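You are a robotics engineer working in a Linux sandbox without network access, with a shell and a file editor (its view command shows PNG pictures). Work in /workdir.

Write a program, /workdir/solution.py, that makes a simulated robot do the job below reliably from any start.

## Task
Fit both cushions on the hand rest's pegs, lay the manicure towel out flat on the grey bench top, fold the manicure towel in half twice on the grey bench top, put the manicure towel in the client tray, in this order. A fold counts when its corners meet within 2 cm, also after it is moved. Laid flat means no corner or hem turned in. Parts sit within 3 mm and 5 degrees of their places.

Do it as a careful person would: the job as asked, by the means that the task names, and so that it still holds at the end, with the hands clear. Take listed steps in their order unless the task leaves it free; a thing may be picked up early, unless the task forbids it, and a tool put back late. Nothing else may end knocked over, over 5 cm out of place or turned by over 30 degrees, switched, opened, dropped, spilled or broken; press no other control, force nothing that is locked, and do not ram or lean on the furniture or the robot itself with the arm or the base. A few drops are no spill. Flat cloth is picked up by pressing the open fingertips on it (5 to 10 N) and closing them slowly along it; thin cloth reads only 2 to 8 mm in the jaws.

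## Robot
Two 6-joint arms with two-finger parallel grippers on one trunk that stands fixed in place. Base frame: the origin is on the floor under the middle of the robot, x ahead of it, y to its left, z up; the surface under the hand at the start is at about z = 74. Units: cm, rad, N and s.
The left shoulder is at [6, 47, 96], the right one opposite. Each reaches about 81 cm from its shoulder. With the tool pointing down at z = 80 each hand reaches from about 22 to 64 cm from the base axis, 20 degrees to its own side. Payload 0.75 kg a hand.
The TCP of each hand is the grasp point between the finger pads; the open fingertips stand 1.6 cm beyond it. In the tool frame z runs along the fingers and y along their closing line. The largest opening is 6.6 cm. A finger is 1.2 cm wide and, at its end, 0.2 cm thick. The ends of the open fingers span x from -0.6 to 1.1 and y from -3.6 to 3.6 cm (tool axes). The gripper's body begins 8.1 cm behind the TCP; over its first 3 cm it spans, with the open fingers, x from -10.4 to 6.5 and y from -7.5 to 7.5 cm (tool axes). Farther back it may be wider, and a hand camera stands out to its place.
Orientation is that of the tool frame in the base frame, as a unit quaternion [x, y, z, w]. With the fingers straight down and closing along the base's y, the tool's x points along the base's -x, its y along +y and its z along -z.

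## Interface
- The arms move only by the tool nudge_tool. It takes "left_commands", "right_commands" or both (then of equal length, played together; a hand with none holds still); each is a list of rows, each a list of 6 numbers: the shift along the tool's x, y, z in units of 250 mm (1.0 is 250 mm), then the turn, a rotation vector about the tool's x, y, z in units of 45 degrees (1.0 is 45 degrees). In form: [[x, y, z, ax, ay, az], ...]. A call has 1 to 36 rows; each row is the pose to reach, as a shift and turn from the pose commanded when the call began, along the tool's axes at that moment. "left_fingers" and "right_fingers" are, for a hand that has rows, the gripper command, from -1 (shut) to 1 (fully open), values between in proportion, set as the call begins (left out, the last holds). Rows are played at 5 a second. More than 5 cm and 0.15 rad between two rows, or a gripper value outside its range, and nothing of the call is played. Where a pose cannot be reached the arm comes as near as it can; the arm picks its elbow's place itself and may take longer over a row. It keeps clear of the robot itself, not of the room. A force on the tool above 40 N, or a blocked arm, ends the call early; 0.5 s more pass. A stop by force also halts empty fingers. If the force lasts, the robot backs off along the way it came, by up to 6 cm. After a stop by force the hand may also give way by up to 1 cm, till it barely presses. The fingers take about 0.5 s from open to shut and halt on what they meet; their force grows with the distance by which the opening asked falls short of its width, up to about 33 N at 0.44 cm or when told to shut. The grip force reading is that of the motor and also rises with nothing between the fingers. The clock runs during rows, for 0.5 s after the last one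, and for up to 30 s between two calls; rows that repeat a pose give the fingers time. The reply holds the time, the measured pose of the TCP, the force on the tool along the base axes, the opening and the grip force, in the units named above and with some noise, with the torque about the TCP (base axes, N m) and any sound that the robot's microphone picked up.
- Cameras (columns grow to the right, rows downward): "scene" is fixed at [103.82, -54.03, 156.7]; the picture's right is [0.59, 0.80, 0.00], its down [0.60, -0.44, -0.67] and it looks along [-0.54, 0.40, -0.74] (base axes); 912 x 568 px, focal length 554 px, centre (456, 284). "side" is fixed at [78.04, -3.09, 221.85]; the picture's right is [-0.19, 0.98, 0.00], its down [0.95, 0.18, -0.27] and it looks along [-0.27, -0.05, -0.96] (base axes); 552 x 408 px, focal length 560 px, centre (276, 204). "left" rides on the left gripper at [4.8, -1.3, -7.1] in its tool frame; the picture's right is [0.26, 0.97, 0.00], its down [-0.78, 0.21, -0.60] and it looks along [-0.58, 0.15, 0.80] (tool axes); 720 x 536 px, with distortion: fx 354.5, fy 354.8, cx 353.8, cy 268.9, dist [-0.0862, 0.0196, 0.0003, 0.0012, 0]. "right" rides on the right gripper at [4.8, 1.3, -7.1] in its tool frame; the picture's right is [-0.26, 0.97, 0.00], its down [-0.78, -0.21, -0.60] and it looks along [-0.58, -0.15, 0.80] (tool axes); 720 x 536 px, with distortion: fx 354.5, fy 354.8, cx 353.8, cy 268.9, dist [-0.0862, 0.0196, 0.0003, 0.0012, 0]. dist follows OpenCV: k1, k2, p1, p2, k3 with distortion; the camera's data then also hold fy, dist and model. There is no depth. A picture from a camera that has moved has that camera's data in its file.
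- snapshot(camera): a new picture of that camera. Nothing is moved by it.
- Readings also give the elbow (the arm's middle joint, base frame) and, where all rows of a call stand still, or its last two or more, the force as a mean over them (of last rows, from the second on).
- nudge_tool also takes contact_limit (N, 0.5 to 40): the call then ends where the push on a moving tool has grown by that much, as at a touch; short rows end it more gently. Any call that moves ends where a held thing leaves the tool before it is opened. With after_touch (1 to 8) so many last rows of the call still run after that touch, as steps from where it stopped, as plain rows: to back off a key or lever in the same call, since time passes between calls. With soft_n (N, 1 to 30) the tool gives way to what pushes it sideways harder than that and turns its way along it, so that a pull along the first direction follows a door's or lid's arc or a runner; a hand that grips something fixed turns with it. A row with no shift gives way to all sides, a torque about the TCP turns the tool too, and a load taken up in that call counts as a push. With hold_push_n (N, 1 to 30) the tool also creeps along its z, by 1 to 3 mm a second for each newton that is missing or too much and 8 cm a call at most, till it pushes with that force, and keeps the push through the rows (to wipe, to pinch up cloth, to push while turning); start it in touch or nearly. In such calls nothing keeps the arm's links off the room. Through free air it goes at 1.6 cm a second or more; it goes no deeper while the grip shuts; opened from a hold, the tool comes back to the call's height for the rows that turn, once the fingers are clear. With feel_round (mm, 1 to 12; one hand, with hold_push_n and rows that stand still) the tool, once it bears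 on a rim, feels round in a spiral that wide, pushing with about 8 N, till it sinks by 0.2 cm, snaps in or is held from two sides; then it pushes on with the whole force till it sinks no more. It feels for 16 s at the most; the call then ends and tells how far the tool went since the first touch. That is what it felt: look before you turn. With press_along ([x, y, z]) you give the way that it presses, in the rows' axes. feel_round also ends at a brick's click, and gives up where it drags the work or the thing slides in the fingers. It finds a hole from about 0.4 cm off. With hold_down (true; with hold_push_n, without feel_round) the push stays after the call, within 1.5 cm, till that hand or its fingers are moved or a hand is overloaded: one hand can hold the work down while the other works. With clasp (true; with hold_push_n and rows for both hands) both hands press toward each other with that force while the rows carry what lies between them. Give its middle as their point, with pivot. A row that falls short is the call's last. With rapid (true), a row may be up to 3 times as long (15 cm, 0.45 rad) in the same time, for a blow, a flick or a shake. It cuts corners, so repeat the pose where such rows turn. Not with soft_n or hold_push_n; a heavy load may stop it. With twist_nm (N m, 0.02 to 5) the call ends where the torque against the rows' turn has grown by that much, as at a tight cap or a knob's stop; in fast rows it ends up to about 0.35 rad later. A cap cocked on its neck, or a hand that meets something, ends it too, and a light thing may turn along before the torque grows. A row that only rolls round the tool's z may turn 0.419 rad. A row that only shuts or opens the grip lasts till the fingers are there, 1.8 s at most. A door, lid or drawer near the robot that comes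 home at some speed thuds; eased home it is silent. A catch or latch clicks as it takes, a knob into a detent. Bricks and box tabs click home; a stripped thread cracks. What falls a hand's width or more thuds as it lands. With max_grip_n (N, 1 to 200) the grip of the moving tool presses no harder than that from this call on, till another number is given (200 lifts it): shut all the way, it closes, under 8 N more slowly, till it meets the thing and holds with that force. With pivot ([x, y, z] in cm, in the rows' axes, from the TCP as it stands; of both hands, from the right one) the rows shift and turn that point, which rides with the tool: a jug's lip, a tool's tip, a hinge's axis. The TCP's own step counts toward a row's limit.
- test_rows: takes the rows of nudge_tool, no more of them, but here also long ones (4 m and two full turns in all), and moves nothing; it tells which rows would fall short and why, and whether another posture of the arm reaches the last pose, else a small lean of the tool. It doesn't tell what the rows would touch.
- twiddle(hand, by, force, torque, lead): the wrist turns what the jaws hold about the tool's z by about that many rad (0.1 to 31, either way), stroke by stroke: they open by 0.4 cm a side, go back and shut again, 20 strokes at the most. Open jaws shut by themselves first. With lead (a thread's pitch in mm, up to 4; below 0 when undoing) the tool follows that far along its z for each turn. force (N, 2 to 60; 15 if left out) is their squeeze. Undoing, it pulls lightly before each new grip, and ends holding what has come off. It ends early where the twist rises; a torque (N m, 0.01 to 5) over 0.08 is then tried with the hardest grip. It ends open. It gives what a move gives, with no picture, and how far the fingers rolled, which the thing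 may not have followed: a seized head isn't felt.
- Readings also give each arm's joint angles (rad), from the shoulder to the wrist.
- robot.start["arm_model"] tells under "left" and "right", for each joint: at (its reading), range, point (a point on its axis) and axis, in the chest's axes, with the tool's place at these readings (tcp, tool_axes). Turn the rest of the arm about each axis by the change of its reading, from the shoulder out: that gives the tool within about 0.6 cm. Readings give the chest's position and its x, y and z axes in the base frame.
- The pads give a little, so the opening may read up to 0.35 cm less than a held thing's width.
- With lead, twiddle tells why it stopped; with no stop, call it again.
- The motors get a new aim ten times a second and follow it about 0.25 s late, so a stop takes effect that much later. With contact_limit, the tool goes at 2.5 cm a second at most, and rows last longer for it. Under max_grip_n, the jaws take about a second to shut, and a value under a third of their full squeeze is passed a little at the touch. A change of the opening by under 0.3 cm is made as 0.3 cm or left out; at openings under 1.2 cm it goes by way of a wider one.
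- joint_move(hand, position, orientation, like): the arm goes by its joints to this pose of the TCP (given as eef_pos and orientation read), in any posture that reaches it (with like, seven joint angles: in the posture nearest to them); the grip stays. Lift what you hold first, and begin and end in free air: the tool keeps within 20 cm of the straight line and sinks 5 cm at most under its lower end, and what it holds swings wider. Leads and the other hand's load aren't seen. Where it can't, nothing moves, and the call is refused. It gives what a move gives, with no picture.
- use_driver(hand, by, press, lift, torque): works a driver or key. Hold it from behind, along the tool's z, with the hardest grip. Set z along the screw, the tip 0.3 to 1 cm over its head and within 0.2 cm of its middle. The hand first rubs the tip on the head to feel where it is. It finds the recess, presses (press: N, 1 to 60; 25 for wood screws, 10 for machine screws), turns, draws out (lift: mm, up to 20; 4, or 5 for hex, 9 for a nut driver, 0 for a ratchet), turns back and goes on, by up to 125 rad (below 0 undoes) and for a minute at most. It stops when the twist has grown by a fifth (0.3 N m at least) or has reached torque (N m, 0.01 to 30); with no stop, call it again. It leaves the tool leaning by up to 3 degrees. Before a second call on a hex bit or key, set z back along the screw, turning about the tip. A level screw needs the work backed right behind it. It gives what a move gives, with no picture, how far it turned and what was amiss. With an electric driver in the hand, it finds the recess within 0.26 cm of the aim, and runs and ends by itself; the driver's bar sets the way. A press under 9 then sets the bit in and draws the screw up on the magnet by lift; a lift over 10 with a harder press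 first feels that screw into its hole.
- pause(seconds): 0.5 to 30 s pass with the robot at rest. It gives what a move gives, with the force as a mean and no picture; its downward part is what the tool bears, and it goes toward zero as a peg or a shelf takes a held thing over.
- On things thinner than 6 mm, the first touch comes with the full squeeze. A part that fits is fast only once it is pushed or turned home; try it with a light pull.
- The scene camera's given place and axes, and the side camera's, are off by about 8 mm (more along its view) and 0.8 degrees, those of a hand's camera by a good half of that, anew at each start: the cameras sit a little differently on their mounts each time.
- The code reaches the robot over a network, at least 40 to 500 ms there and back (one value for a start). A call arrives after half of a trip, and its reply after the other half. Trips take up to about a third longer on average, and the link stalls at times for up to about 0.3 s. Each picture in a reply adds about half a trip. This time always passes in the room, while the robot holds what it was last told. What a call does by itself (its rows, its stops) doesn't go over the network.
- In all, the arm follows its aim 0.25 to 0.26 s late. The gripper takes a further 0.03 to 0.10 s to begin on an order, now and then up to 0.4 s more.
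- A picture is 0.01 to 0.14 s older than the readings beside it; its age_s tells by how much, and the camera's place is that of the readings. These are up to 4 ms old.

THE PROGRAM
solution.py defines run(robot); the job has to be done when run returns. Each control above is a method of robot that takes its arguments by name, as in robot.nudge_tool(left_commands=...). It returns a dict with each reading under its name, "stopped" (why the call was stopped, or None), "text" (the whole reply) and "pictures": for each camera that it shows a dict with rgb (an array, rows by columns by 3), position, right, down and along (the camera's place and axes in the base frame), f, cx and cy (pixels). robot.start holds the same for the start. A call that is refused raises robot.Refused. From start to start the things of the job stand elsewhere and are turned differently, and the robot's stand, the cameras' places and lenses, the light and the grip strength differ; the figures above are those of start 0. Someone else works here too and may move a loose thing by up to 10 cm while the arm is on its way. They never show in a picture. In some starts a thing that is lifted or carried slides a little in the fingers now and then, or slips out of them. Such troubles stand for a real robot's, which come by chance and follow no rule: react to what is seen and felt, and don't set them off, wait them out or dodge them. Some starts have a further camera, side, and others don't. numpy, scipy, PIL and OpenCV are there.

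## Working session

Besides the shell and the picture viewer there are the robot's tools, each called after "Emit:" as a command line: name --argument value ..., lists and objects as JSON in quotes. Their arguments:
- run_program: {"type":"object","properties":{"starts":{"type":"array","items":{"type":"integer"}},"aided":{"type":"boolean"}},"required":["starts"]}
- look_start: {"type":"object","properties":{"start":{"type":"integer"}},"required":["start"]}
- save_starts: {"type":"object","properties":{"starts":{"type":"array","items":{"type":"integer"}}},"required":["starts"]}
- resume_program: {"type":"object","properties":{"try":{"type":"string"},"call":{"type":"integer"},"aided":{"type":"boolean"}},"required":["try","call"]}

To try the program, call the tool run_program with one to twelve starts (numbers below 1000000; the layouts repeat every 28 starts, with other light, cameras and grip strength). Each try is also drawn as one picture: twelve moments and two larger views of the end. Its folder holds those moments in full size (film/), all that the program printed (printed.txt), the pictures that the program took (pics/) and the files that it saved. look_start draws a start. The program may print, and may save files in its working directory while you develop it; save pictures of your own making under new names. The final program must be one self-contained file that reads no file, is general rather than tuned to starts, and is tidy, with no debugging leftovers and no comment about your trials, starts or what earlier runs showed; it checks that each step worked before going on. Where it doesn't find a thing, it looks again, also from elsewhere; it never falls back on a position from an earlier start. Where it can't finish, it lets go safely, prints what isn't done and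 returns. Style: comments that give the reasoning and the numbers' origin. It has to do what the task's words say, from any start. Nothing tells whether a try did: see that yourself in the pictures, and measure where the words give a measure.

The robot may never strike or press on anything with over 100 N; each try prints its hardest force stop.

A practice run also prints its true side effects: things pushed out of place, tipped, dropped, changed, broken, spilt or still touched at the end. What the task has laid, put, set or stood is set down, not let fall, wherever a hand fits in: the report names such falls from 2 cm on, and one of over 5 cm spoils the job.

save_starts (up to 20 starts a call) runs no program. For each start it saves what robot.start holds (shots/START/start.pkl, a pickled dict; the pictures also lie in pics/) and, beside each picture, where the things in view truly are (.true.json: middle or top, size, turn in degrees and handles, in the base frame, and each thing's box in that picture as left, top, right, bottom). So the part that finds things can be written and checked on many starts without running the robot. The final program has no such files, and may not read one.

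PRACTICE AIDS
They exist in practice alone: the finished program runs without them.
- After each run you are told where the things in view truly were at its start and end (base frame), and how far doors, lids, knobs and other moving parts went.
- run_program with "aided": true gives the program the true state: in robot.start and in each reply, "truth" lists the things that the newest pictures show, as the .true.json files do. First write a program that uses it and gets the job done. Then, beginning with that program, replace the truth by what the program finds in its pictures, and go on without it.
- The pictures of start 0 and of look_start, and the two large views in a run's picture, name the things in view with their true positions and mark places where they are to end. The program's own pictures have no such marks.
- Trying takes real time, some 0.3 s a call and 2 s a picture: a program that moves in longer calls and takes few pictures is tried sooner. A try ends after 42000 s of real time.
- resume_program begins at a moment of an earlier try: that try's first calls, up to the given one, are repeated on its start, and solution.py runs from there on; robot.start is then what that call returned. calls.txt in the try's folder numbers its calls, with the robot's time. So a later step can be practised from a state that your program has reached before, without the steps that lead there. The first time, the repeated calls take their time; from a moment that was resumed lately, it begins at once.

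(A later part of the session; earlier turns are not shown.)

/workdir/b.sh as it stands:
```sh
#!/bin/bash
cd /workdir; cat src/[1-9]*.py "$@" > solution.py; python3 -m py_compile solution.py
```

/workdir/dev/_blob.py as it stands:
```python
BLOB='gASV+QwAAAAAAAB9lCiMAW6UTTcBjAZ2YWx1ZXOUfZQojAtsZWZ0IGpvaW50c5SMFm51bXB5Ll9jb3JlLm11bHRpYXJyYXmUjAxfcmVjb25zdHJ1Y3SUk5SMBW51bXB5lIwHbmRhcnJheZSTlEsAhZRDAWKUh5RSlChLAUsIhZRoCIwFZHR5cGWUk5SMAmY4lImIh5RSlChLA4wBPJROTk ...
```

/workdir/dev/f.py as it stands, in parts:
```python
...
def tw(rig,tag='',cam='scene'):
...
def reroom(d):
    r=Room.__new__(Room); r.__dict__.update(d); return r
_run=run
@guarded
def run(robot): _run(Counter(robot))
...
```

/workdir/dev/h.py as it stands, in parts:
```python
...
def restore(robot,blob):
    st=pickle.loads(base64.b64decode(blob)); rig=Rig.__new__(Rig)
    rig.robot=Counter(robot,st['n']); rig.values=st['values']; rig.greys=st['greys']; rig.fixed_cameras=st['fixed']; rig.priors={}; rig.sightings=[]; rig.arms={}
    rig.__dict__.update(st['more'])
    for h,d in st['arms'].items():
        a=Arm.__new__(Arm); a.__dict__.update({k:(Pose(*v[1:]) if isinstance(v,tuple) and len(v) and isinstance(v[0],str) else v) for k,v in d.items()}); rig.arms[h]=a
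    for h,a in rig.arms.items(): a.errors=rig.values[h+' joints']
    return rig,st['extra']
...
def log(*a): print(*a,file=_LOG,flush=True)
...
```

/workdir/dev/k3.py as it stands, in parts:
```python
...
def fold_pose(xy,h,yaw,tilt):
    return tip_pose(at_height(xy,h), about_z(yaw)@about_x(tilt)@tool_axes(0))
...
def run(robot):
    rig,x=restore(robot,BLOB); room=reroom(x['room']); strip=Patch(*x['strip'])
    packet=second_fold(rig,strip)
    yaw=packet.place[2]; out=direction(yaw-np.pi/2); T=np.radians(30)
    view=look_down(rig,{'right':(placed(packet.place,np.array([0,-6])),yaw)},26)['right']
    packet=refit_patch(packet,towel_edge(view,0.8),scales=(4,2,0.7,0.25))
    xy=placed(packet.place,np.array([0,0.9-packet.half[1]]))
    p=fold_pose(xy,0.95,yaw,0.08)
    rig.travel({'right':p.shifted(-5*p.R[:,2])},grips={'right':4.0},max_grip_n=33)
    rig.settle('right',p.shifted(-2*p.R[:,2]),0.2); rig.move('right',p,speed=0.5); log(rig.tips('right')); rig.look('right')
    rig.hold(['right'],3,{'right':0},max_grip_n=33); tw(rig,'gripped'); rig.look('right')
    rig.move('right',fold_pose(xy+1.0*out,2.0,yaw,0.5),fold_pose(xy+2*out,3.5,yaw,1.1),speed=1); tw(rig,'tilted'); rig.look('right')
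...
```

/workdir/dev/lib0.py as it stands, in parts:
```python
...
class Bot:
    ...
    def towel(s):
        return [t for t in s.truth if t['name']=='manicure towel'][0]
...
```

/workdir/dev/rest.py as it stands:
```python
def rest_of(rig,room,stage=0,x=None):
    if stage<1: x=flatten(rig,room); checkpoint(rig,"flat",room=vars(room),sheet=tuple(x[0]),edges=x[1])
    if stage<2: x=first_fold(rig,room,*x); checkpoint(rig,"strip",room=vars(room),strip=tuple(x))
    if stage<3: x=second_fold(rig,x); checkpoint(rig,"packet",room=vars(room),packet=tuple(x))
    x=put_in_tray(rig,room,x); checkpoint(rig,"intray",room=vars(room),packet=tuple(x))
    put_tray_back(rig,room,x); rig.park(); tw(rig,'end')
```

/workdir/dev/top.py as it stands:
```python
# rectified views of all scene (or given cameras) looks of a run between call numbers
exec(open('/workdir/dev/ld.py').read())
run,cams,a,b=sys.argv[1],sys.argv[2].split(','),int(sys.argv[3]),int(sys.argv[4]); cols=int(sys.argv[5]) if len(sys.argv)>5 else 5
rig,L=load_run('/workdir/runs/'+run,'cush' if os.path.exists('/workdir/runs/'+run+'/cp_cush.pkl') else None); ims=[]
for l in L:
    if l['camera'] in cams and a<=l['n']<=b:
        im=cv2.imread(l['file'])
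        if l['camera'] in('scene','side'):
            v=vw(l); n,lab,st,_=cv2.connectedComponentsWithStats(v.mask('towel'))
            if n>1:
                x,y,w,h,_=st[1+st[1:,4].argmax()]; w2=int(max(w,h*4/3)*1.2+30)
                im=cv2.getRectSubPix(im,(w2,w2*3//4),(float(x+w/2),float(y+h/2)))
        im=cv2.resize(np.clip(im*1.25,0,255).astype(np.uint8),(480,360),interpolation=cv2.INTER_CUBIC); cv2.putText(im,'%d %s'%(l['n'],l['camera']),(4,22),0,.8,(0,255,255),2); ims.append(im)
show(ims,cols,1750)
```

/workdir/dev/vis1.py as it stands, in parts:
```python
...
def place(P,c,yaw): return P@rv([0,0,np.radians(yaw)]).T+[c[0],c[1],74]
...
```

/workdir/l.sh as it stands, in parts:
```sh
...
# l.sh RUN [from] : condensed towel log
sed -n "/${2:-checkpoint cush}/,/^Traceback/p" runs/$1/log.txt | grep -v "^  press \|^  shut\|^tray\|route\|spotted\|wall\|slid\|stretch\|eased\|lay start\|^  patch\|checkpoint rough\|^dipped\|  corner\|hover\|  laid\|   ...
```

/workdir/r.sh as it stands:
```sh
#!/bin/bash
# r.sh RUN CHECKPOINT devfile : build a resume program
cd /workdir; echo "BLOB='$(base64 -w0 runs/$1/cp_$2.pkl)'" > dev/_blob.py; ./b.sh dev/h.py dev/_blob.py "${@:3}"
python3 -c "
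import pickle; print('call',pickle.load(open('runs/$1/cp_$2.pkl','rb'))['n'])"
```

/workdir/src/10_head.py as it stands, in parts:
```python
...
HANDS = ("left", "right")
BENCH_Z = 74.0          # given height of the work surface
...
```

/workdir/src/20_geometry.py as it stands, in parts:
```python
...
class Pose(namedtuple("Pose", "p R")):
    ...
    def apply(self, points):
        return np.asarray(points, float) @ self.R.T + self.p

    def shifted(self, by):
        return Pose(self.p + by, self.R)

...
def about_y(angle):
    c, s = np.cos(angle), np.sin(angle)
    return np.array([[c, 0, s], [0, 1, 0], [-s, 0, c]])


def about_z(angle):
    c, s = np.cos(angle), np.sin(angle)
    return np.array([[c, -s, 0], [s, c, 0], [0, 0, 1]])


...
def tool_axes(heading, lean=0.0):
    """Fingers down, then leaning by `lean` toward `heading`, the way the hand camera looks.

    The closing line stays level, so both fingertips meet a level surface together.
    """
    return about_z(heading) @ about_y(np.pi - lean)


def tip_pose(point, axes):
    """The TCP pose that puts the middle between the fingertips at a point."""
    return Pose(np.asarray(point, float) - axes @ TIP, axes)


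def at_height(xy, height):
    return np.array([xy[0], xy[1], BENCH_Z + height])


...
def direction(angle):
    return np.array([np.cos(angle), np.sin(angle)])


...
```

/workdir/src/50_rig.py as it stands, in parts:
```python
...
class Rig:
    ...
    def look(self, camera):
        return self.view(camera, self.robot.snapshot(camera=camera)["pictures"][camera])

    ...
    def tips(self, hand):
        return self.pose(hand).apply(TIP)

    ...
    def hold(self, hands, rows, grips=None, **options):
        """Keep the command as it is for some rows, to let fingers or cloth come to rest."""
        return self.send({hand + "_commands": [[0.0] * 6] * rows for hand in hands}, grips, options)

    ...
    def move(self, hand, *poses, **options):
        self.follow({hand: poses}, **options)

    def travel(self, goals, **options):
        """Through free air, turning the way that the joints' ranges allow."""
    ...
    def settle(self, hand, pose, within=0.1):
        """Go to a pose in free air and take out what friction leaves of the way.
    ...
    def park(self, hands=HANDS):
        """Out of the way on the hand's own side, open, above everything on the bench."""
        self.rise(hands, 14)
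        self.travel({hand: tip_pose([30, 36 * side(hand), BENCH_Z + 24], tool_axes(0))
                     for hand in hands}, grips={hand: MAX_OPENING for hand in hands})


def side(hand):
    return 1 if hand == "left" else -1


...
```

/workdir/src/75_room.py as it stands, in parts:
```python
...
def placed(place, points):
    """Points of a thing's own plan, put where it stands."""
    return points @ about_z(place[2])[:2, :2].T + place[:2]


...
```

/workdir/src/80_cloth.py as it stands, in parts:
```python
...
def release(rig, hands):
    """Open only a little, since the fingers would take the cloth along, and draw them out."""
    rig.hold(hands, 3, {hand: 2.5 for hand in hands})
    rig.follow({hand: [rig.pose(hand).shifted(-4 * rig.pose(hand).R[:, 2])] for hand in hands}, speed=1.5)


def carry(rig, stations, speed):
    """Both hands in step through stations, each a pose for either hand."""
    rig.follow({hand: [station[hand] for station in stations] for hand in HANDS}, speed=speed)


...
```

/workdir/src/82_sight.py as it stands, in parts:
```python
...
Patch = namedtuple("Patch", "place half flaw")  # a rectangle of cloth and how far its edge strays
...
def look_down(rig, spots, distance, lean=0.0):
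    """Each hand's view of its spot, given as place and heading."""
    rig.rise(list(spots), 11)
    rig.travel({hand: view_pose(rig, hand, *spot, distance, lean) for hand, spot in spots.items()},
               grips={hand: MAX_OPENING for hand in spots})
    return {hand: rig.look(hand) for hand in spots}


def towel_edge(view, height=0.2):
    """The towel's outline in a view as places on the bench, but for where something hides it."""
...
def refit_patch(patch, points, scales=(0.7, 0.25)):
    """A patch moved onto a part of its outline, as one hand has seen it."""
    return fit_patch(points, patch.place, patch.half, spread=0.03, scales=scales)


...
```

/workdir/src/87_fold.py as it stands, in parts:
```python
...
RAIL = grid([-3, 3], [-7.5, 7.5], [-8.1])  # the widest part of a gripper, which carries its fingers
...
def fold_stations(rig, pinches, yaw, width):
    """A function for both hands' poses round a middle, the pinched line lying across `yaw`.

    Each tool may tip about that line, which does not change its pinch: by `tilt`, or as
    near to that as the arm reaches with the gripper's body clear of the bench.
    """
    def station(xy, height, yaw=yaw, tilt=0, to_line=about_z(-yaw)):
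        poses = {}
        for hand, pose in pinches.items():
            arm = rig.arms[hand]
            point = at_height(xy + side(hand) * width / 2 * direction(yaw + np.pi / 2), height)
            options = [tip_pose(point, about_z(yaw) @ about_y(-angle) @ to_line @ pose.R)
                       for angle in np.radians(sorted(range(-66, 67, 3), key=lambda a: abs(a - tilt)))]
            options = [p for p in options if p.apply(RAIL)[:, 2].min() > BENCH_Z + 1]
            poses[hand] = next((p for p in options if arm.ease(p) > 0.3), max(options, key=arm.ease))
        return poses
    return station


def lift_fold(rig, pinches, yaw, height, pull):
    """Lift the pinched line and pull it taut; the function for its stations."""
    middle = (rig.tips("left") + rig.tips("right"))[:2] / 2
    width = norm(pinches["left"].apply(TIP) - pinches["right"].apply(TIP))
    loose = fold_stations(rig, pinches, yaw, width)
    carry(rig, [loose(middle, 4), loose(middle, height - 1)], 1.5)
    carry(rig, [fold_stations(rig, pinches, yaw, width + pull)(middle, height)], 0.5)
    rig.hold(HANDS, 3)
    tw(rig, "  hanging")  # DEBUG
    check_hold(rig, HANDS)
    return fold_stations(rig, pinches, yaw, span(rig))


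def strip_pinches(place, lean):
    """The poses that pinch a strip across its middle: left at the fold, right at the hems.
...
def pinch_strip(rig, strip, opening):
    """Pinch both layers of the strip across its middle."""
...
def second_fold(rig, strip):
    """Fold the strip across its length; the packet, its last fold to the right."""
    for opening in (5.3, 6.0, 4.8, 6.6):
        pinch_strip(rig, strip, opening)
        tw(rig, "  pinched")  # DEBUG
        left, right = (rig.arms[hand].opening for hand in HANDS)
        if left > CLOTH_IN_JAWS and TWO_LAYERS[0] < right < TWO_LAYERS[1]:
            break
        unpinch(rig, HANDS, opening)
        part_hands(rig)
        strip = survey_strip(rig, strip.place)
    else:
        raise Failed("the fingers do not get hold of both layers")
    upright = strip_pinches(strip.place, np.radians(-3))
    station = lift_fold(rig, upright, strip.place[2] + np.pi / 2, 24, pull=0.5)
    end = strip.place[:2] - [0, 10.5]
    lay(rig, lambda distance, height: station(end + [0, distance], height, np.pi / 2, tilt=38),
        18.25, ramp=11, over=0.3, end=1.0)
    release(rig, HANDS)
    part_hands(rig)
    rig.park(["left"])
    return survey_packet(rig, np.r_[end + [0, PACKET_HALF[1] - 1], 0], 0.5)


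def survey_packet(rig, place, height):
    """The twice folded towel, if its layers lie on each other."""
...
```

View /workdir/v/a.png

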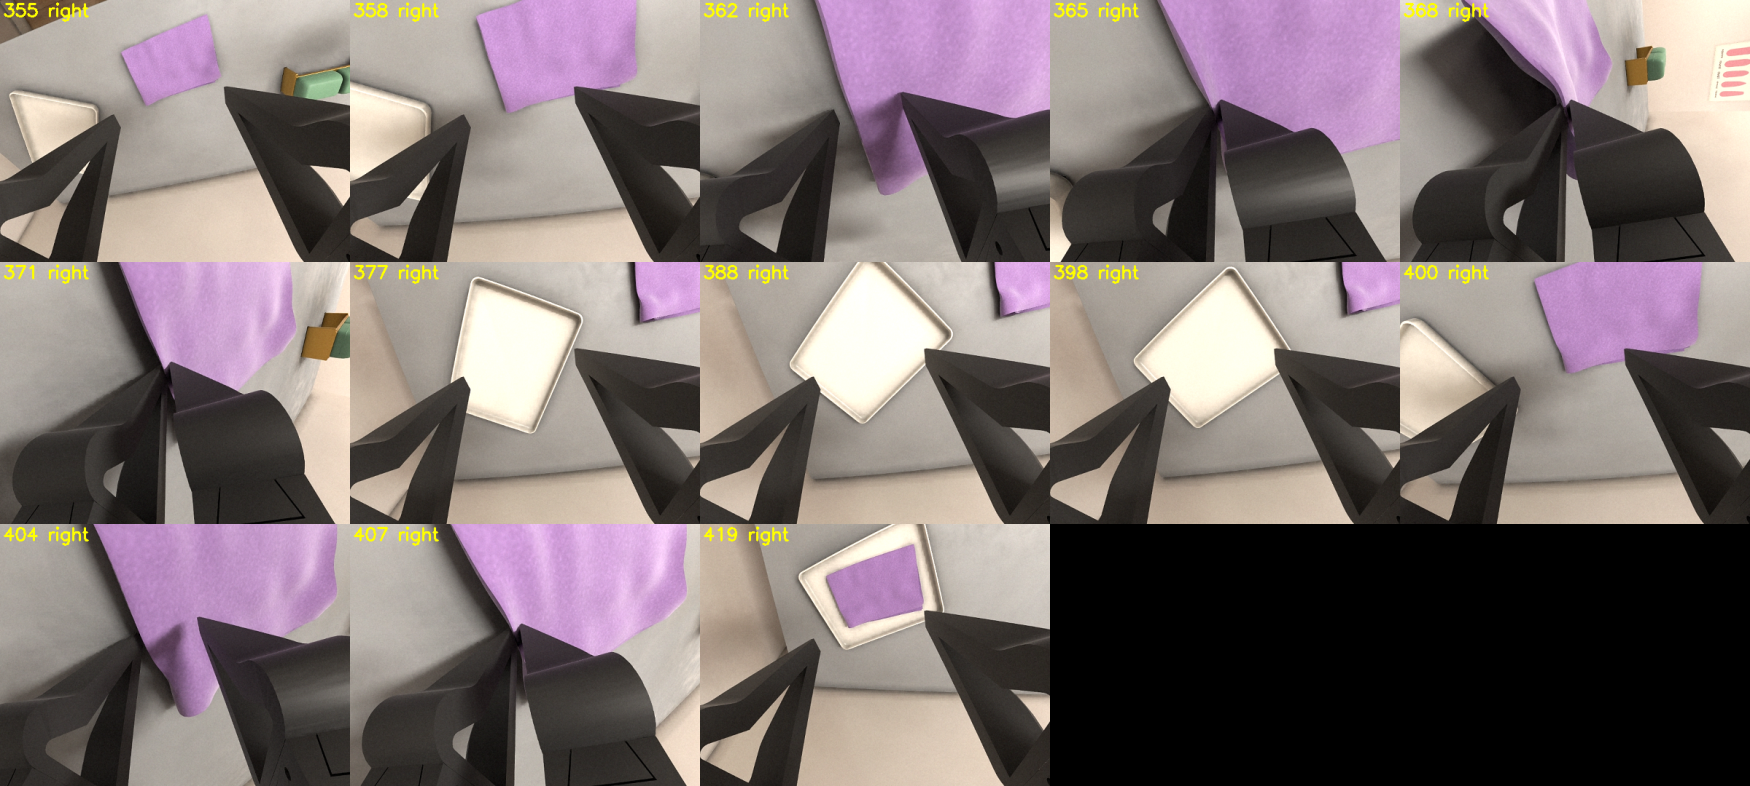

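```bash
cd /workdir; python3 - <<'E'
p='src/87_fold.py'; s=open(p).read()
a=s.index('    Each tool may tip about that line'); b=s.index('def lift_fold')
s=s[:a]+'''    The tools may tip about that line, which does not change their pinches: by `tilt`, or as
    near to that as both arms reach with the grippers' bodies clear of the bench.  They tip
    alike, since the bend at the jaws takes up cloth and would else turn the towel.
    """
    def ease(poses):
        return min(rig.arms[hand].ease(pose) for hand, pose in poses.items())

    def station(xy, height, yaw=yaw, tilt=0, to_line=about_z(-yaw)):
        across = width / 2 * direction(yaw + np.pi / 2)
        options = [{hand: tip_pose(at_height(xy + side(hand) * across, height),
                                   about_z(yaw) @ about_y(-angle) @ to_line @ pose.R)
                    for hand, pose in pinches.items()}
                   for angle in np.radians(sorted(range(-75, 76, 3), key=lambda a: abs(a - tilt)))]
        options = [poses for poses in options
                   if min(pose.apply(RAIL)[:, 2].min() for pose in poses.values()) > BENCH_Z + 1]
        return next((poses for poses in options if ease(poses) > 0.3), max(options, key=ease))
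    return station


'''+s[b:]
s=s.replace("end = strip.place[:2] - [0, 10.5]","end = np.array([strip.place[0], -8.0])").replace("tilt=38),\n        18.25, ramp=11, over=0.3, end=1.0)","tilt=45),\n        18.6, ramp=10, over=1.2, end=1.0)\n    log('  tilt', rig.pose('left').R[:, 2], rig.pose('right').R[:, 2])  # DEBUG")
open(p,'w').write(s)
s=open('dev/k3.py').read()
a=s.index("    yaw=packet.place[2]; out")
s=s[:a]+'''    for k in range(2):
        yaw=packet.place[2]; out=direction(yaw-np.pi/2)
        view=look_down(rig,{'right':(placed(packet.place,np.array([0,-6])),yaw)},26)['right']
        packet=refit_patch(packet,towel_edge(view,0.8),scales=(4,2,0.7,0.25))
        xy=placed(packet.place,np.array([0,0.9-packet.half[1]]))
        p=fold_pose(xy,0.9,yaw,0.0)
        rig.travel({'right':p.shifted(-5*p.R[:,2])},grips={'right':4.4},max_grip_n=33)
        rig.settle('right',p.shifted(-2*p.R[:,2]),0.2); rig.move('right',p,speed=0.5); log(rig.tips('right')); rig.look('right')
        rig.hold(['right'],3,{'right':0},max_grip_n=33); tw(rig,'gripped')
        rig.move('right',fold_pose(xy+1.5*out,2.5,yaw,0.5),fold_pose(xy+4*out,5,yaw,1.2),speed=1.5); tw(rig,'tilted')
        q=fold_pose(xy+7*out,1.4,yaw,0.75); rig.move('right',q,speed=1.5); tw(rig,'down')
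        release(rig,['right']); tw(rig,'released'); packet=Patch(packet.place+np.r_[7*out,0],packet.half,0)
'''
open('dev/k4.py','w').write(s)
E
./r.sh 079_start10 strip dev/f.py dev/rest.py dev/k4.py; cat dev/mock2.py | head -60
```

```text
call 311
# scripted kinematic check of the whole towel pipeline over the layouts
import sys,os,pickle,glob,json,numpy as np,cv2,inspect,time
from scipy.spatial.transform import Rotation as Ro
os.makedirs('/tmp/mock',exist_ok=True); os.chdir('/tmp/mock')
src=''.join(open(f).read() for f in sorted(glob.glob('/workdir/src/[1-9]*.py')))
def one(s,upper,verbose=False,curly=False):
    G={'__name__':'sol'}; exec(compile(src,'solution.py','exec'),G); globals().update({k:v for k,v in G.items() if k[0]!='_'})
    st=pickle.load(open(f'/workdir/shots/{s}/start.pkl','rb')); T={}
    for f in glob.glob(f'/workdir/shots/{s}/pics/*.true.json'):
        for t in json.load(open(f))['things']: T[t['name']]=t
    mid=lambda t:np.array(t.get('centre',t.get('middle'))[:2]); 
    rest=np.r_[mid(T['hand rest']),np.pi/2]; x0=round(rest[0]-25)
    T.setdefault('client tray',dict(centre=[x0+20,rest[1]-34.5-33],yaw=20))
    yk=[k for k in T['client tray'] if 'yaw' in k or 'turn' in k][0]
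    S=dict(tray=np.r_[mid(T['client tray']),wrap(np.radians(T['client tray'][yk]),np.pi)],heap=mid(T['manicure towel']),n=0); notes={}
    def note(k,v):
        st_=[f.function for f in inspect.stack(0) if f.filename=='solution.py' and f.function not in('send','play','follow','move','travel','carry','do_towel','spread','<lambda>','<dictcomp>','hold')]
        k=k+' '+'<'.join(st_[:3]); notes[k]=min(notes.get(k,9),v)
    class M:
        Refused=type('Refused',(Exception,),{})
        def __init__(s):
            s.start=st; s.t=0; s.n=0; s.op={'left':6.6,'right':6.6}; s.arm={h:Arm(h,st) for h in s.op}; s.cmd={h:s.arm[h].read for h in s.op}; s.shut={}
        def reply(s):
            r=dict(time=s.t,stopped=None,text='')
            for h in s.op: r.update({h+'_eef_pos':s.cmd[h].p.tolist(),h+'_orientation':Ro.from_matrix(s.cmd[h].R).as_quat().tolist(),h+'_opening':max(s.op[h],.45),h+'_wrist_force':[0,0,0]})
            return r
        def nudge_tool(s,**a):
            s.n+=1; P={}
            for h in s.op:
                rows=a.get(h+'_commands')
                if rows is None: continue
                assert 1<=len(rows)<=36; r=np.array([[0]*6]+rows,float); k=3 if a.get('rapid') else 1
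                assert np.linalg.norm(np.diff(r[:,:3],axis=0),axis=1).max()*25<=5*k,('row shift',h)
                Rs=Ro.from_rotvec(r[:,3:]*np.pi/4); assert (Rs[:-1].inv()*Rs[1:]).magnitude().max()<=.15*k,('row turn',h)
                P[h]=[s.cmd[h]@Pose(x[:3]*25,R.as_matrix()) for x,R in zip(r[1:],Rs[1:])]; n=len(rows)
                if h+'_fingers' in a: s.op[h]=(a[h+'_fingers']+1)*3.3
                q=np.array([s.arm[h].joints(p) for p in [s.cmd[h]]+P[h]])
                if abs(np.diff(q,axis=0)).max()>.5: note('jump '+h,-abs(np.diff(q,axis=0)).max())
                s.cmd[h]=P[h][-1]
                for p in P[h][::2]+P[h][-1:]:
                    e=s.arm[h].ease(p); pts=p.apply(hand_points(s.op[h])); cross=np.r_[grid([-3,0,3],np.linspace(-7.5,7.5,7),[-8.1]),grid(np.linspace(-10.4,6.5,8),[-3,0,3],[-8.1]),hand_points(s.op[h])[56:]]; c=box_distance(flat_pose(rest).inverse().apply(p.apply(cross)),[8.8,2.6,8.6]).min()
                    if e<-0.05: note('ease '+h,e)
                    if c<.7: note('rest '+h,c)
                    if pts[:,0].max()>x0+56: note('wall '+h,x0+58-pts[:,0].max())
                    if p.p[0]<21.5: note('trunk '+h,p.p[0]-22)
                    if p.apply(cross[:45])[:,2].min()<75: note('bench '+h,p.apply(cross[:45])[:,2].min()-74)
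            for i in range(0,n,2):
                a_,b_=(P[h][i] if h in P else s.cmd[h] for h in HANDS)
                if norm(a_.p-b_.p)<30:
                    box=grid(np.linspace(-10.4,6.5,6),np.linspace(-7.5,7.5,5),[-8.1,-12]); d=box_distance((a_.inverse()@b_).apply(box)-[-1.95,0,-12],[8.45,7.5,4]).min()
                    if d<0.1: note('hands',d)
            s.t+=.2*n+.8; return s.reply()
        def snapshot(s,camera): s.t+=.4; return dict(s.reply(),pictures={camera:None})
    m=M(); rig=Rig(m)
    for h in HANDS: rig.values[h+' joints']*=0
    rig.values['rest']=rest
    class V: camera='scene'
    G['Rig'].look=lambda self,c:(m.snapshot(c),V)[1]
    G.update(log=(print if verbose else lambda *a:print(*a) if 'strip at' in str(a[0]) else 0),tw=lambda *a:0,checkpoint=lambda *a,**k:0,start_over=lambda *a:1/0)
    G['find_bench_edge']=lambda rig:x0
```

```bash
cd /workdir; python3 - <<'E'
s=open('dev/k4.py').read()
s=s.replace('@guarded','''_lay=lay
def lay(rig,station,length,**k):
    _lay(rig,station,length,**k)
    carry(rig,[station(8,9),station(14,22),station(24,24)],2.5); tw(rig,'rehang')
    _lay(rig,station,length,**dict(k,speed=3.2))
@guarded''')
open('dev/k4.py','w').write(s)
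E
./r.sh 079_start10 strip dev/f.py dev/rest.py dev/k4.py
```

```text
call 311
```

Emit:
resume_program --try "079_start10" --call 311 --aided true

```text
start 10: the program ran to its end; ended at 592 s after 89 calls; force stops 0; side effects: none; picture: runs/084_start10/film.png
truly, at the start (base frame, cm): cushion middle [33.8, 27.3, 75.8], turned -94.0 degrees; cushion middle [39.4, 15.3, 75.8], turned 106.0 degrees; manicure towel middle [40.9, -7.5, 75.9], its own corners [[38.9, -1.0, 74.2], [31.4, -12.8, 75.7], [49.2, -8.7, 74.1], [38.9, -0.5, 75.6]], 25% lying open; grey bench top top [53.0, -5.0, 74.0], turned -90.0 degrees; tray top [51.6, -31.2, 74.4], turned -94.0 degrees; hand rest middle [49.0, 29.5, 77.1], turned -90.0 degrees
truly, at the end (base frame, cm): cushion middle [49.5, 33.8, 80.8], turned 88.0 degrees; cushion middle [49.2, 24.9, 80.8], turned 88.0 degrees; manicure towel middle [39.7, -13.8, 74.4], its own corners [[45.5, -3.6, 74.5], [44.2, -4.7, 74.6], [43.4, -2.8, 74.3], [44.8, -2.8, 74.4]], 27% lying open; grey bench top top [53.0, -5.0, 74.0], turned -90.0 degrees; tray top [50.9, -46.1, 74.4], turned -115.0 degrees; client tray middle [50.9, -46.1, 75.1], turned -115.0 degrees; hand rest middle [49.4, 29.3, 77.1], turned -92.0 degrees
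   [346] left hand out of reach, approached as far as the arm can
   [353] left hand out of reach, approached as far as the arm can
   [355] left hand out of reach, approached as far as the arm can
```

```bash
cd /workdir; sed 's/np.float64//g' runs/084_start10/log.txt | cut -c1-190; python3 dev/top.py 084_start10 scene,right 335 450 6
```

```text
  ease 0.21 [(0.568303967612251), (0.35326934268226484)]
  press left [ 0.02 -0.    0.61] level 0.3 roll 0.4 head -181 lean 20
  press right [0.05 0.08 0.45] level 0.3 roll 0.2 head -1 lean 10
  hover 0.35
  shut ('left', 'right') [0.45, 0.3]
  pinched n341 t506 w279 jaws 0.45 0.30 | (46.2 -21.5 0.2) (46.2 14.1 0.1) (45.9 14.4 0.1) (46.0 -21.6 0.1) open 0.46 top 2.5 D 0.24 0.42 35.60 36.00 35.90 35.70
  hanging n345 t514 w348 jaws 0.35 0.30 | (45.7 -5.9 5.8) (45.4 -3.5 5.9) (44.9 -4.6 5.6) (45.4 -5.9 5.5) open 0.06 top 25.1 D 0.42 1.24 2.42 1.40 1.54 2.43
  lay start n349 t520 w400 jaws 0.34 0.29 | (42.2 18.5 0.3) (41.0 20.3 0.4) (39.6 18.6 0.8) (41.6 18.4 0.1) open 0.09 top 20.4 D 0.64 2.24 2.17 2.13 2.65 2.01
  laid n352 t525 w444 jaws 0.34 0.29 | (47.2 7.7 0.2) (47.7 8.7 0.1) (46.6 9.9 0.1) (46.6 8.8 0.1) open 0.25 top 2.8 D 1.26 1.63 1.12 1.10 2.28 1.10
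rehang n354 t529 w484 jaws 0.34 0.27 | (48.0 18.7 8.2) (48.0 20.5 10.5) (47.1 18.8 8.4) (48.3 19.0 7.9) open 0.08 top 26.4 D 0.52 2.85 2.92 1.32 0.93 3.02
  lay start n358 t534 w518 jaws 0.34 0.29 | (47.7 19.0 3.8) (47.7 19.7 6.3) (46.1 19.0 4.0) (47.5 19.0 3.5) open 0.07 top 22.3 D 0.36 2.89 2.60 1.49 1.61 2.89
  laid n361 t538 w554 jaws 0.34 0.30 | (46.1 8.5 0.5) (44.5 10.8 0.2) (44.4 10.7 0.1) (45.4 9.9 0.3) open 0.25 top 2.9 D 1.58 0.17 2.82 1.30 2.81 1.28
  tilt [ 0.13 -0.1  -0.99] [-0.05 -0.1  -0.99]
  patch [38.52  0.45] 4.6 [14.27 19.77] 549 [-0.48 -0.3   0.01  0.36  0.73] flaw 0.62
packet n369 t554 w593 jaws 6.59 6.59 | (46.1 8.5 0.5) (44.5 10.8 0.2) (44.4 10.7 0.1) (45.4 9.8 0.3) open 0.27 top 1.9 D 1.49 0.17 2.82 1.36 2.81 1.35
  patch [38.4   0.28] 4.1 [14.24 19.76] 598 [-0.54 -0.38 -0.1   0.04  0.13] flaw 0.47
[38.88 -8.84 74.83]
gripped n377 t563 w617 jaws 6.59 0.50 | (46.1 8.3 0.5) (44.6 10.2 0.2) (44.4 10.3 0.1) (45.4 9.5 0.3) open 0.26 top 2.3 D 1.40 0.24 2.44 1.30 2.66 1.07
tilted n379 t567 w645 jaws 6.59 0.43 | (46.7 4.2 0.5) (45.1 5.9 0.3) (44.9 6.1 0.1) (46.0 5.4 0.3) open 0.25 top 5.8 D 1.40 0.35 2.34 1.32 2.65 1.03
down n381 t569 w660 jaws 6.59 0.42 | (46.8 2.3 0.4) (45.3 3.5 0.3) (45.1 3.9 0.1) (46.1 3.4 0.1) open 0.26 top 1.8 D 1.34 0.49 1.92 1.12 2.35 0.83
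released n384 t572 w670 jaws 6.59 2.53 | (46.8 2.3 0.5) (45.3 3.5 0.3) (45.1 3.9 0.1) (46.1 3.4 0.2) open 0.27 top 1.8 D 1.34 0.49 1.93 1.12 2.37 0.81
  patch [38.87 -6.72] 3.3 [14.23 19.77] 583 [-0.51 -0.48 -0.01  0.2   0.23] flaw 0.50
[ 39.29 -15.69  74.75]
gripped n393 t583 w698 jaws 6.59 0.30 | (46.6 1.9 0.5) (45.2 1.5 0.6) (44.7 3.2 0.2) (45.8 3.0 0.2) open 0.25 top 2.9 D 1.39 1.82 1.46 1.12 2.32 1.66
tilted n395 t587 w721 jaws 6.59 0.30 | (45.4 -2.4 0.5) (44.2 -3.4 0.6) (43.4 -1.6 0.2) (44.7 -1.6 0.3) open 0.24 top 6.7 D 1.08 2.01 1.57 1.30 2.17 1.89
down n397 t589 w735 jaws 6.59 0.29 | (45.5 -3.6 0.5) (44.2 -4.7 0.6) (43.4 -2.8 0.3) (44.8 -2.8 0.4) open 0.27 top 2.6 D 1.07 2.08 1.71 1.40 2.26 2.00
released n400 t592 w749 jaws 6.59 2.50 | (45.5 -3.6 0.5) (44.2 -4.7 0.6) (43.4 -2.8 0.3) (44.8 -2.8 0.4) open 0.27 top 2.1 D 1.07 2.08 1.71 1.40 2.26 2.00
```

View /workdir/v/a.png

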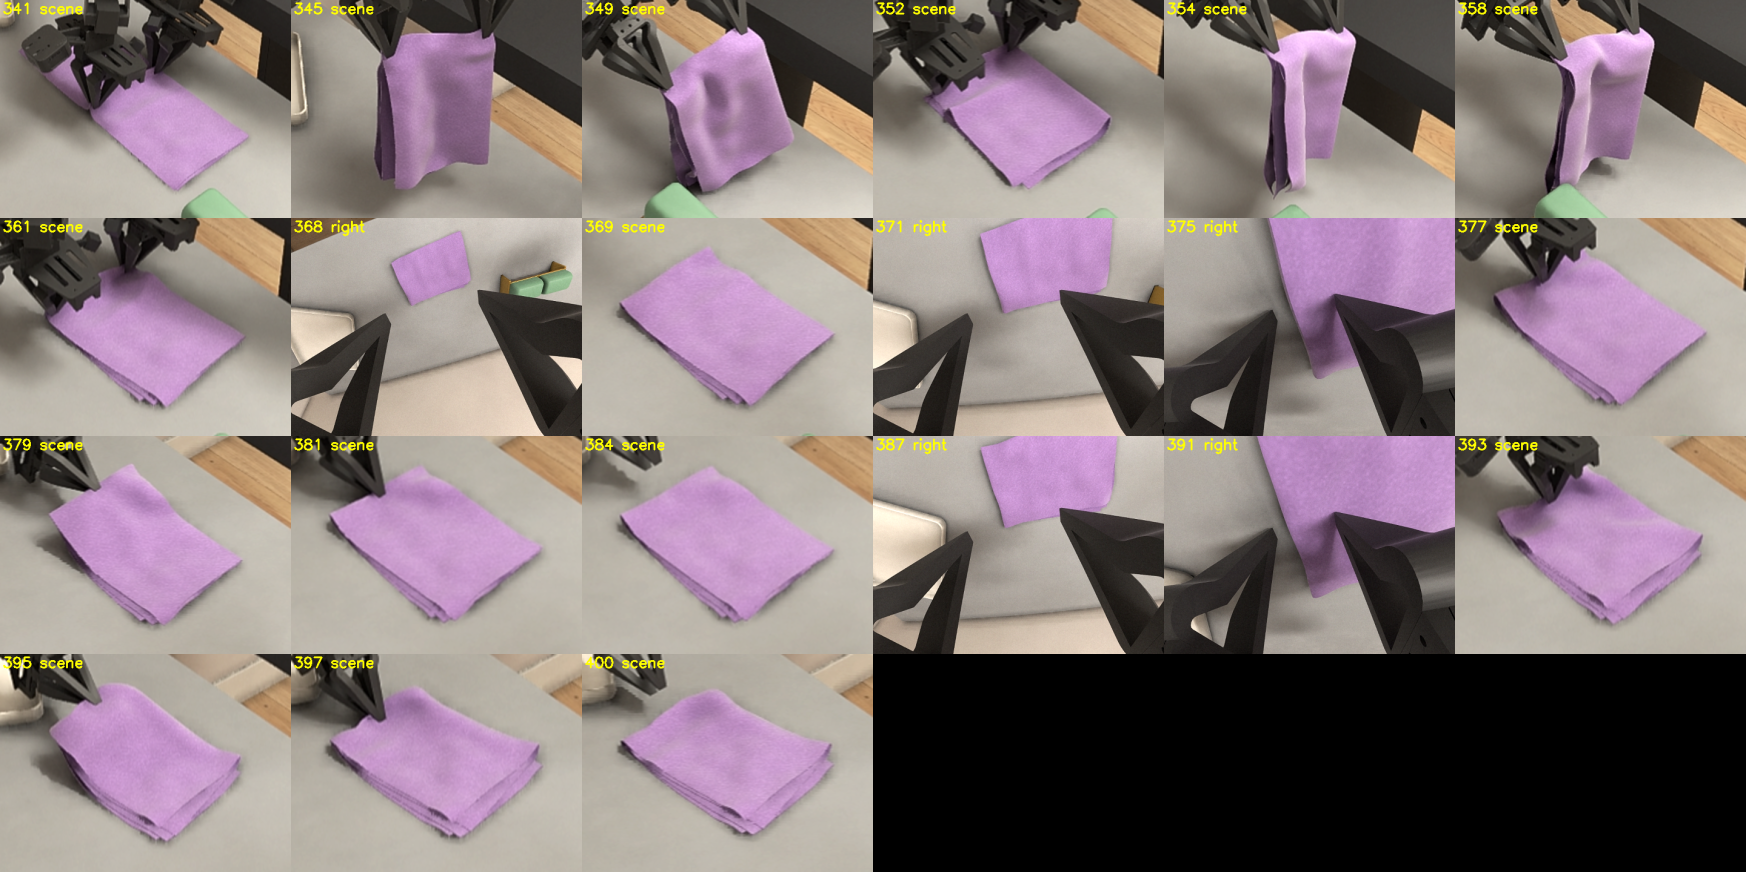

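```bash
cd /workdir; cp old/src_082/87_fold.py src/87_fold.py; sed -i 's/18.25, ramp=11, over=0.3, end=1.0)/18.6, ramp=11, over=1.2, end=1.0)/' src/87_fold.py
cat > dev/k5.py <<'E'
def about_x(a): return Rotation.from_rotvec([a,0,0]).as_matrix()
def peek(rig,tag,place,h=0.5):
    try: return survey_packet(rig,place,h)
    except Failed as e: log('peek',e); return _LAST[0]
def fold_pose(xy,h,yaw,tilt):
    return tip_pose(at_height(xy,h), about_z(yaw)@about_x(tilt)@tool_axes(0))
@guarded
def run(robot):
    rig,x=restore(robot,BLOB); room=reroom(x['room']); strip=Patch(*x['strip'])
    pinch_strip(rig, strip, 5.3); tw(rig, "  pinched")
    upright = strip_pinches(strip.place, np.radians(-3))
    station = lift_fold(rig, upright, strip.place[2] + np.pi / 2, 24, pull=1.3)
    end = strip.place[:2] - [0, 10.5]
    lay(rig, lambda distance, height: station(end + [0, distance], height, np.pi / 2, tilt=38),18.6, ramp=11, over=1.2, end=1.0)
    log([rig.tips(h) for h in HANDS]); L=rig.tips('left')[:2]
    release(rig, ['left']); rig.move('left',rig.pose('left').shifted([0,9,9]),speed=2); rig.park(['left']); tw(rig,'left off')
    xy=rig.tips('right')[:2]; out=np.array([0,-1.]); yaw=0
    rig.move('right',fold_pose(xy+0.7*out,4.6,yaw,1.15),speed=1.0); tw(rig,'tilted')
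    rig.move('right',fold_pose(xy+2.5*out,1.3,yaw,0.75),speed=1.0); tw(rig,'down')
    release(rig,['right']); tw(rig,'released')
    packet=peek(rig,'',np.r_[end+[0,7],0]); yaw=packet.place[2]; out=direction(yaw-np.pi/2)
    xy=placed(packet.place,np.array([1.6-packet.half[0],0.7-packet.half[1]]))
    p=fold_pose(xy,1.2,yaw,0.0); log(rig.arms['right'].ease(p))
    rig.travel({'right':p.shifted(-5*p.R[:,2])},grips={'right':4.0},max_grip_n=33)
    rig.settle('right',p.shifted(-2*p.R[:,2]),0.2); rig.move('right',p,speed=0.5); log(rig.tips('right')); rig.look('right')
    rig.hold(['right'],3,{'right':0},max_grip_n=33); tw(rig,'gripped')
    rig.move('right',fold_pose(xy+0.5*out,2.5,yaw,0.5),fold_pose(xy+1.5*out,4.6,yaw,1.15),speed=1.5); tw(rig,'tilted')
    q=fold_pose(xy+3*out,1.4,yaw,0.75); rig.move('right',q,speed=1.5); tw(rig,'down')
    release(rig,['right']); tw(rig,'released')
    packet=peek(rig,'',packet.place)
    look_down(rig,{'right':(placed(packet.place,np.array([0,7])),packet.place[2]+np.pi/2)},22)
E
./r.sh 079_start10 strip dev/f.py dev/rest.py dev/k5.py
```

```text
call 311
```

Emit:
resume_program --try "079_start10" --call 311 --aided true

```text
start 10: the program ran to its end; ended at 577 s after 77 calls; force stops 0; side effects: none; picture: runs/085_start10/film.png
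truly, at the start (base frame, cm): cushion middle [33.8, 27.3, 75.8], turned -94.0 degrees; cushion middle [39.4, 15.3, 75.8], turned 106.0 degrees; manicure towel middle [40.9, -7.5, 75.9], its own corners [[38.9, -1.0, 74.2], [31.4, -12.8, 75.7], [49.2, -8.7, 74.1], [38.9, -0.5, 75.6]], 25% lying open; grey bench top top [53.0, -5.0, 74.0], turned -90.0 degrees; tray top [51.6, -31.2, 74.4], turned -94.0 degrees; hand rest middle [49.0, 29.5, 77.1], turned -90.0 degrees
truly, at the end (base frame, cm): cushion middle [49.5, 33.8, 80.8], turned 88.0 degrees; cushion middle [49.2, 24.9, 80.8], turned 88.0 degrees; manicure towel middle [39.2, -10.1, 74.4], its own corners [[44.9, -0.6, 74.2], [44.6, -0.1, 74.2], [43.5, 0.7, 74.2], [44.3, 0.3, 74.1]], 27% lying open; grey bench top top [53.0, -5.0, 74.0], turned -90.0 degrees; tray top [49.8, -43.7, 74.4], turned -119.0 degrees; hand rest middle [49.4, 29.3, 77.1], turned -92.0 degrees; client tray middle [49.8, -43.7, 75.1], turned -119.0 degrees
```

```bash
cd /workdir; sed 's/np.float64//g' runs/085_start10/log.txt | cut -c1-190; python3 dev/top.py 085_start10 scene,right 335 450 6
```

```text
  ease 0.21 [(0.568303967612251), (0.35326934268226484)]
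  press left [ 0.02 -0.    0.61] level 0.3 roll 0.4 head -181 lean 20
  press right [0.05 0.08 0.45] level 0.3 roll 0.2 head -1 lean 10
  hover 0.35
  shut ('left', 'right') [0.45, 0.3]
  pinched n341 t506 w275 jaws 0.45 0.30 | (46.2 -21.5 0.2) (46.2 14.1 0.1) (45.9 14.4 0.1) (46.0 -21.6 0.1) open 0.46 top 2.5 D 0.24 0.42 35.60 36.00 35.90 35.70
  hanging n345 t514 w333 jaws 0.35 0.30 | (47.2 -3.5 6.3) (47.0 -1.1 7.0) (46.3 -2.8 6.4) (46.9 -3.5 6.0) open 0.06 top 25.8 D 0.42 1.93 2.51 1.00 1.14 2.60
  lay start n349 t520 w378 jaws 0.35 0.29 | (46.4 13.5 1.9) (46.9 14.6 3.6) (45.0 13.5 1.9) (46.2 13.6 1.5) open 0.07 top 20.8 D 0.46 2.78 2.09 1.27 1.40 2.43
  laid n352 t525 w436 jaws 0.34 0.34 | (43.9 3.2 0.2) (43.8 4.1 0.1) (42.4 4.6 0.1) (43.0 4.3 0.1) open 0.25 top 2.5 D 1.42 1.49 0.91 0.67 2.05 0.82
[array([ 33.84, -14.31,  75.2 ]), array([ 45.2 , -13.94,  75.29])]
left off n358 t539 w541 jaws 6.54 0.37 | (44.7 3.2 0.1) (44.7 4.1 0.1) (43.4 4.7 0.1) (44.0 4.3 0.1) open 0.26 top 2.2 D 1.30 1.43 0.90 0.72 1.98 0.73
tilted n360 t541 w558 jaws 6.54 0.29 | (45.5 1.9 0.1) (45.6 2.7 0.1) (44.3 3.3 0.1) (44.9 2.9 0.1) open 0.25 top 5.0 D 1.17 1.43 0.81 0.72 1.84 0.73
down n362 t543 w572 jaws 6.54 0.30 | (45.9 1.0 0.1) (46.1 1.6 0.1) (44.9 2.4 0.1) (45.4 1.9 0.1) open 0.26 top 2.3 D 1.03 1.44 0.63 0.71 1.72 0.76
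released n365 t546 w587 jaws 6.54 2.51 | (45.9 1.0 0.1) (46.1 1.7 0.1) (44.8 2.4 0.1) (45.4 2.0 0.1) open 0.26 top 2.4 D 1.12 1.48 0.73 0.72 1.78 0.76
  patch [39.16 -8.01] 3.4 [14.05 20.14] 555 [-0.71 -0.25  0.01  0.18  0.6 ] flaw 0.60
packet n369 t550 w596 jaws 6.54 6.59 | (45.9 1.0 0.1) (46.1 1.7 0.1) (44.8 2.4 0.1) (45.4 2.0 0.1) open 0.26 top 2.4 D 1.12 1.48 0.73 0.72 1.78 0.76
1.839037914052125
[ 34.18 -17.71  75.16]
gripped n375 t558 w625 jaws 6.54 0.38 | (45.7 0.8 0.1) (45.5 1.4 0.1) (44.4 2.2 0.2) (45.2 1.7 0.1) open 0.25 top 2.6 D 1.03 1.36 0.63 0.95 1.91 0.42
tilted n377 t562 w655 jaws 6.54 0.34 | (45.4 -0.3 0.2) (45.2 0.3 0.2) (44.1 1.1 0.2) (44.8 0.7 0.1) open 0.25 top 4.9 D 1.17 1.36 0.63 0.81 1.91 0.57
down n379 t564 w672 jaws 6.54 0.32 | (44.8 -0.6 0.2) (44.5 -0.1 0.3) (43.4 0.7 0.2) (44.2 0.3 0.2) open 0.27 top 2.4 D 1.08 1.36 0.59 0.89 1.91 0.51
released n382 t567 w683 jaws 6.54 2.53 | (44.9 -0.6 0.2) (44.6 -0.1 0.2) (43.5 0.7 0.2) (44.3 0.3 0.1) open 0.27 top 2.4 D 1.09 1.36 0.58 0.90 1.91 0.51
  patch [ 38.65 -10.48] 7.8 [13.91 20.32] 552 [-0.38 -0.19 -0.01  0.28  0.45] flaw 0.43
packet n386 t572 w693 jaws 6.54 6.56 | (44.9 -0.6 0.2) (44.6 -0.1 0.2) (43.5 0.7 0.2) (44.3 0.3 0.1) open 0.27 top 2.4 D 1.09 1.36 0.58 0.90 1.91 0.51
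```

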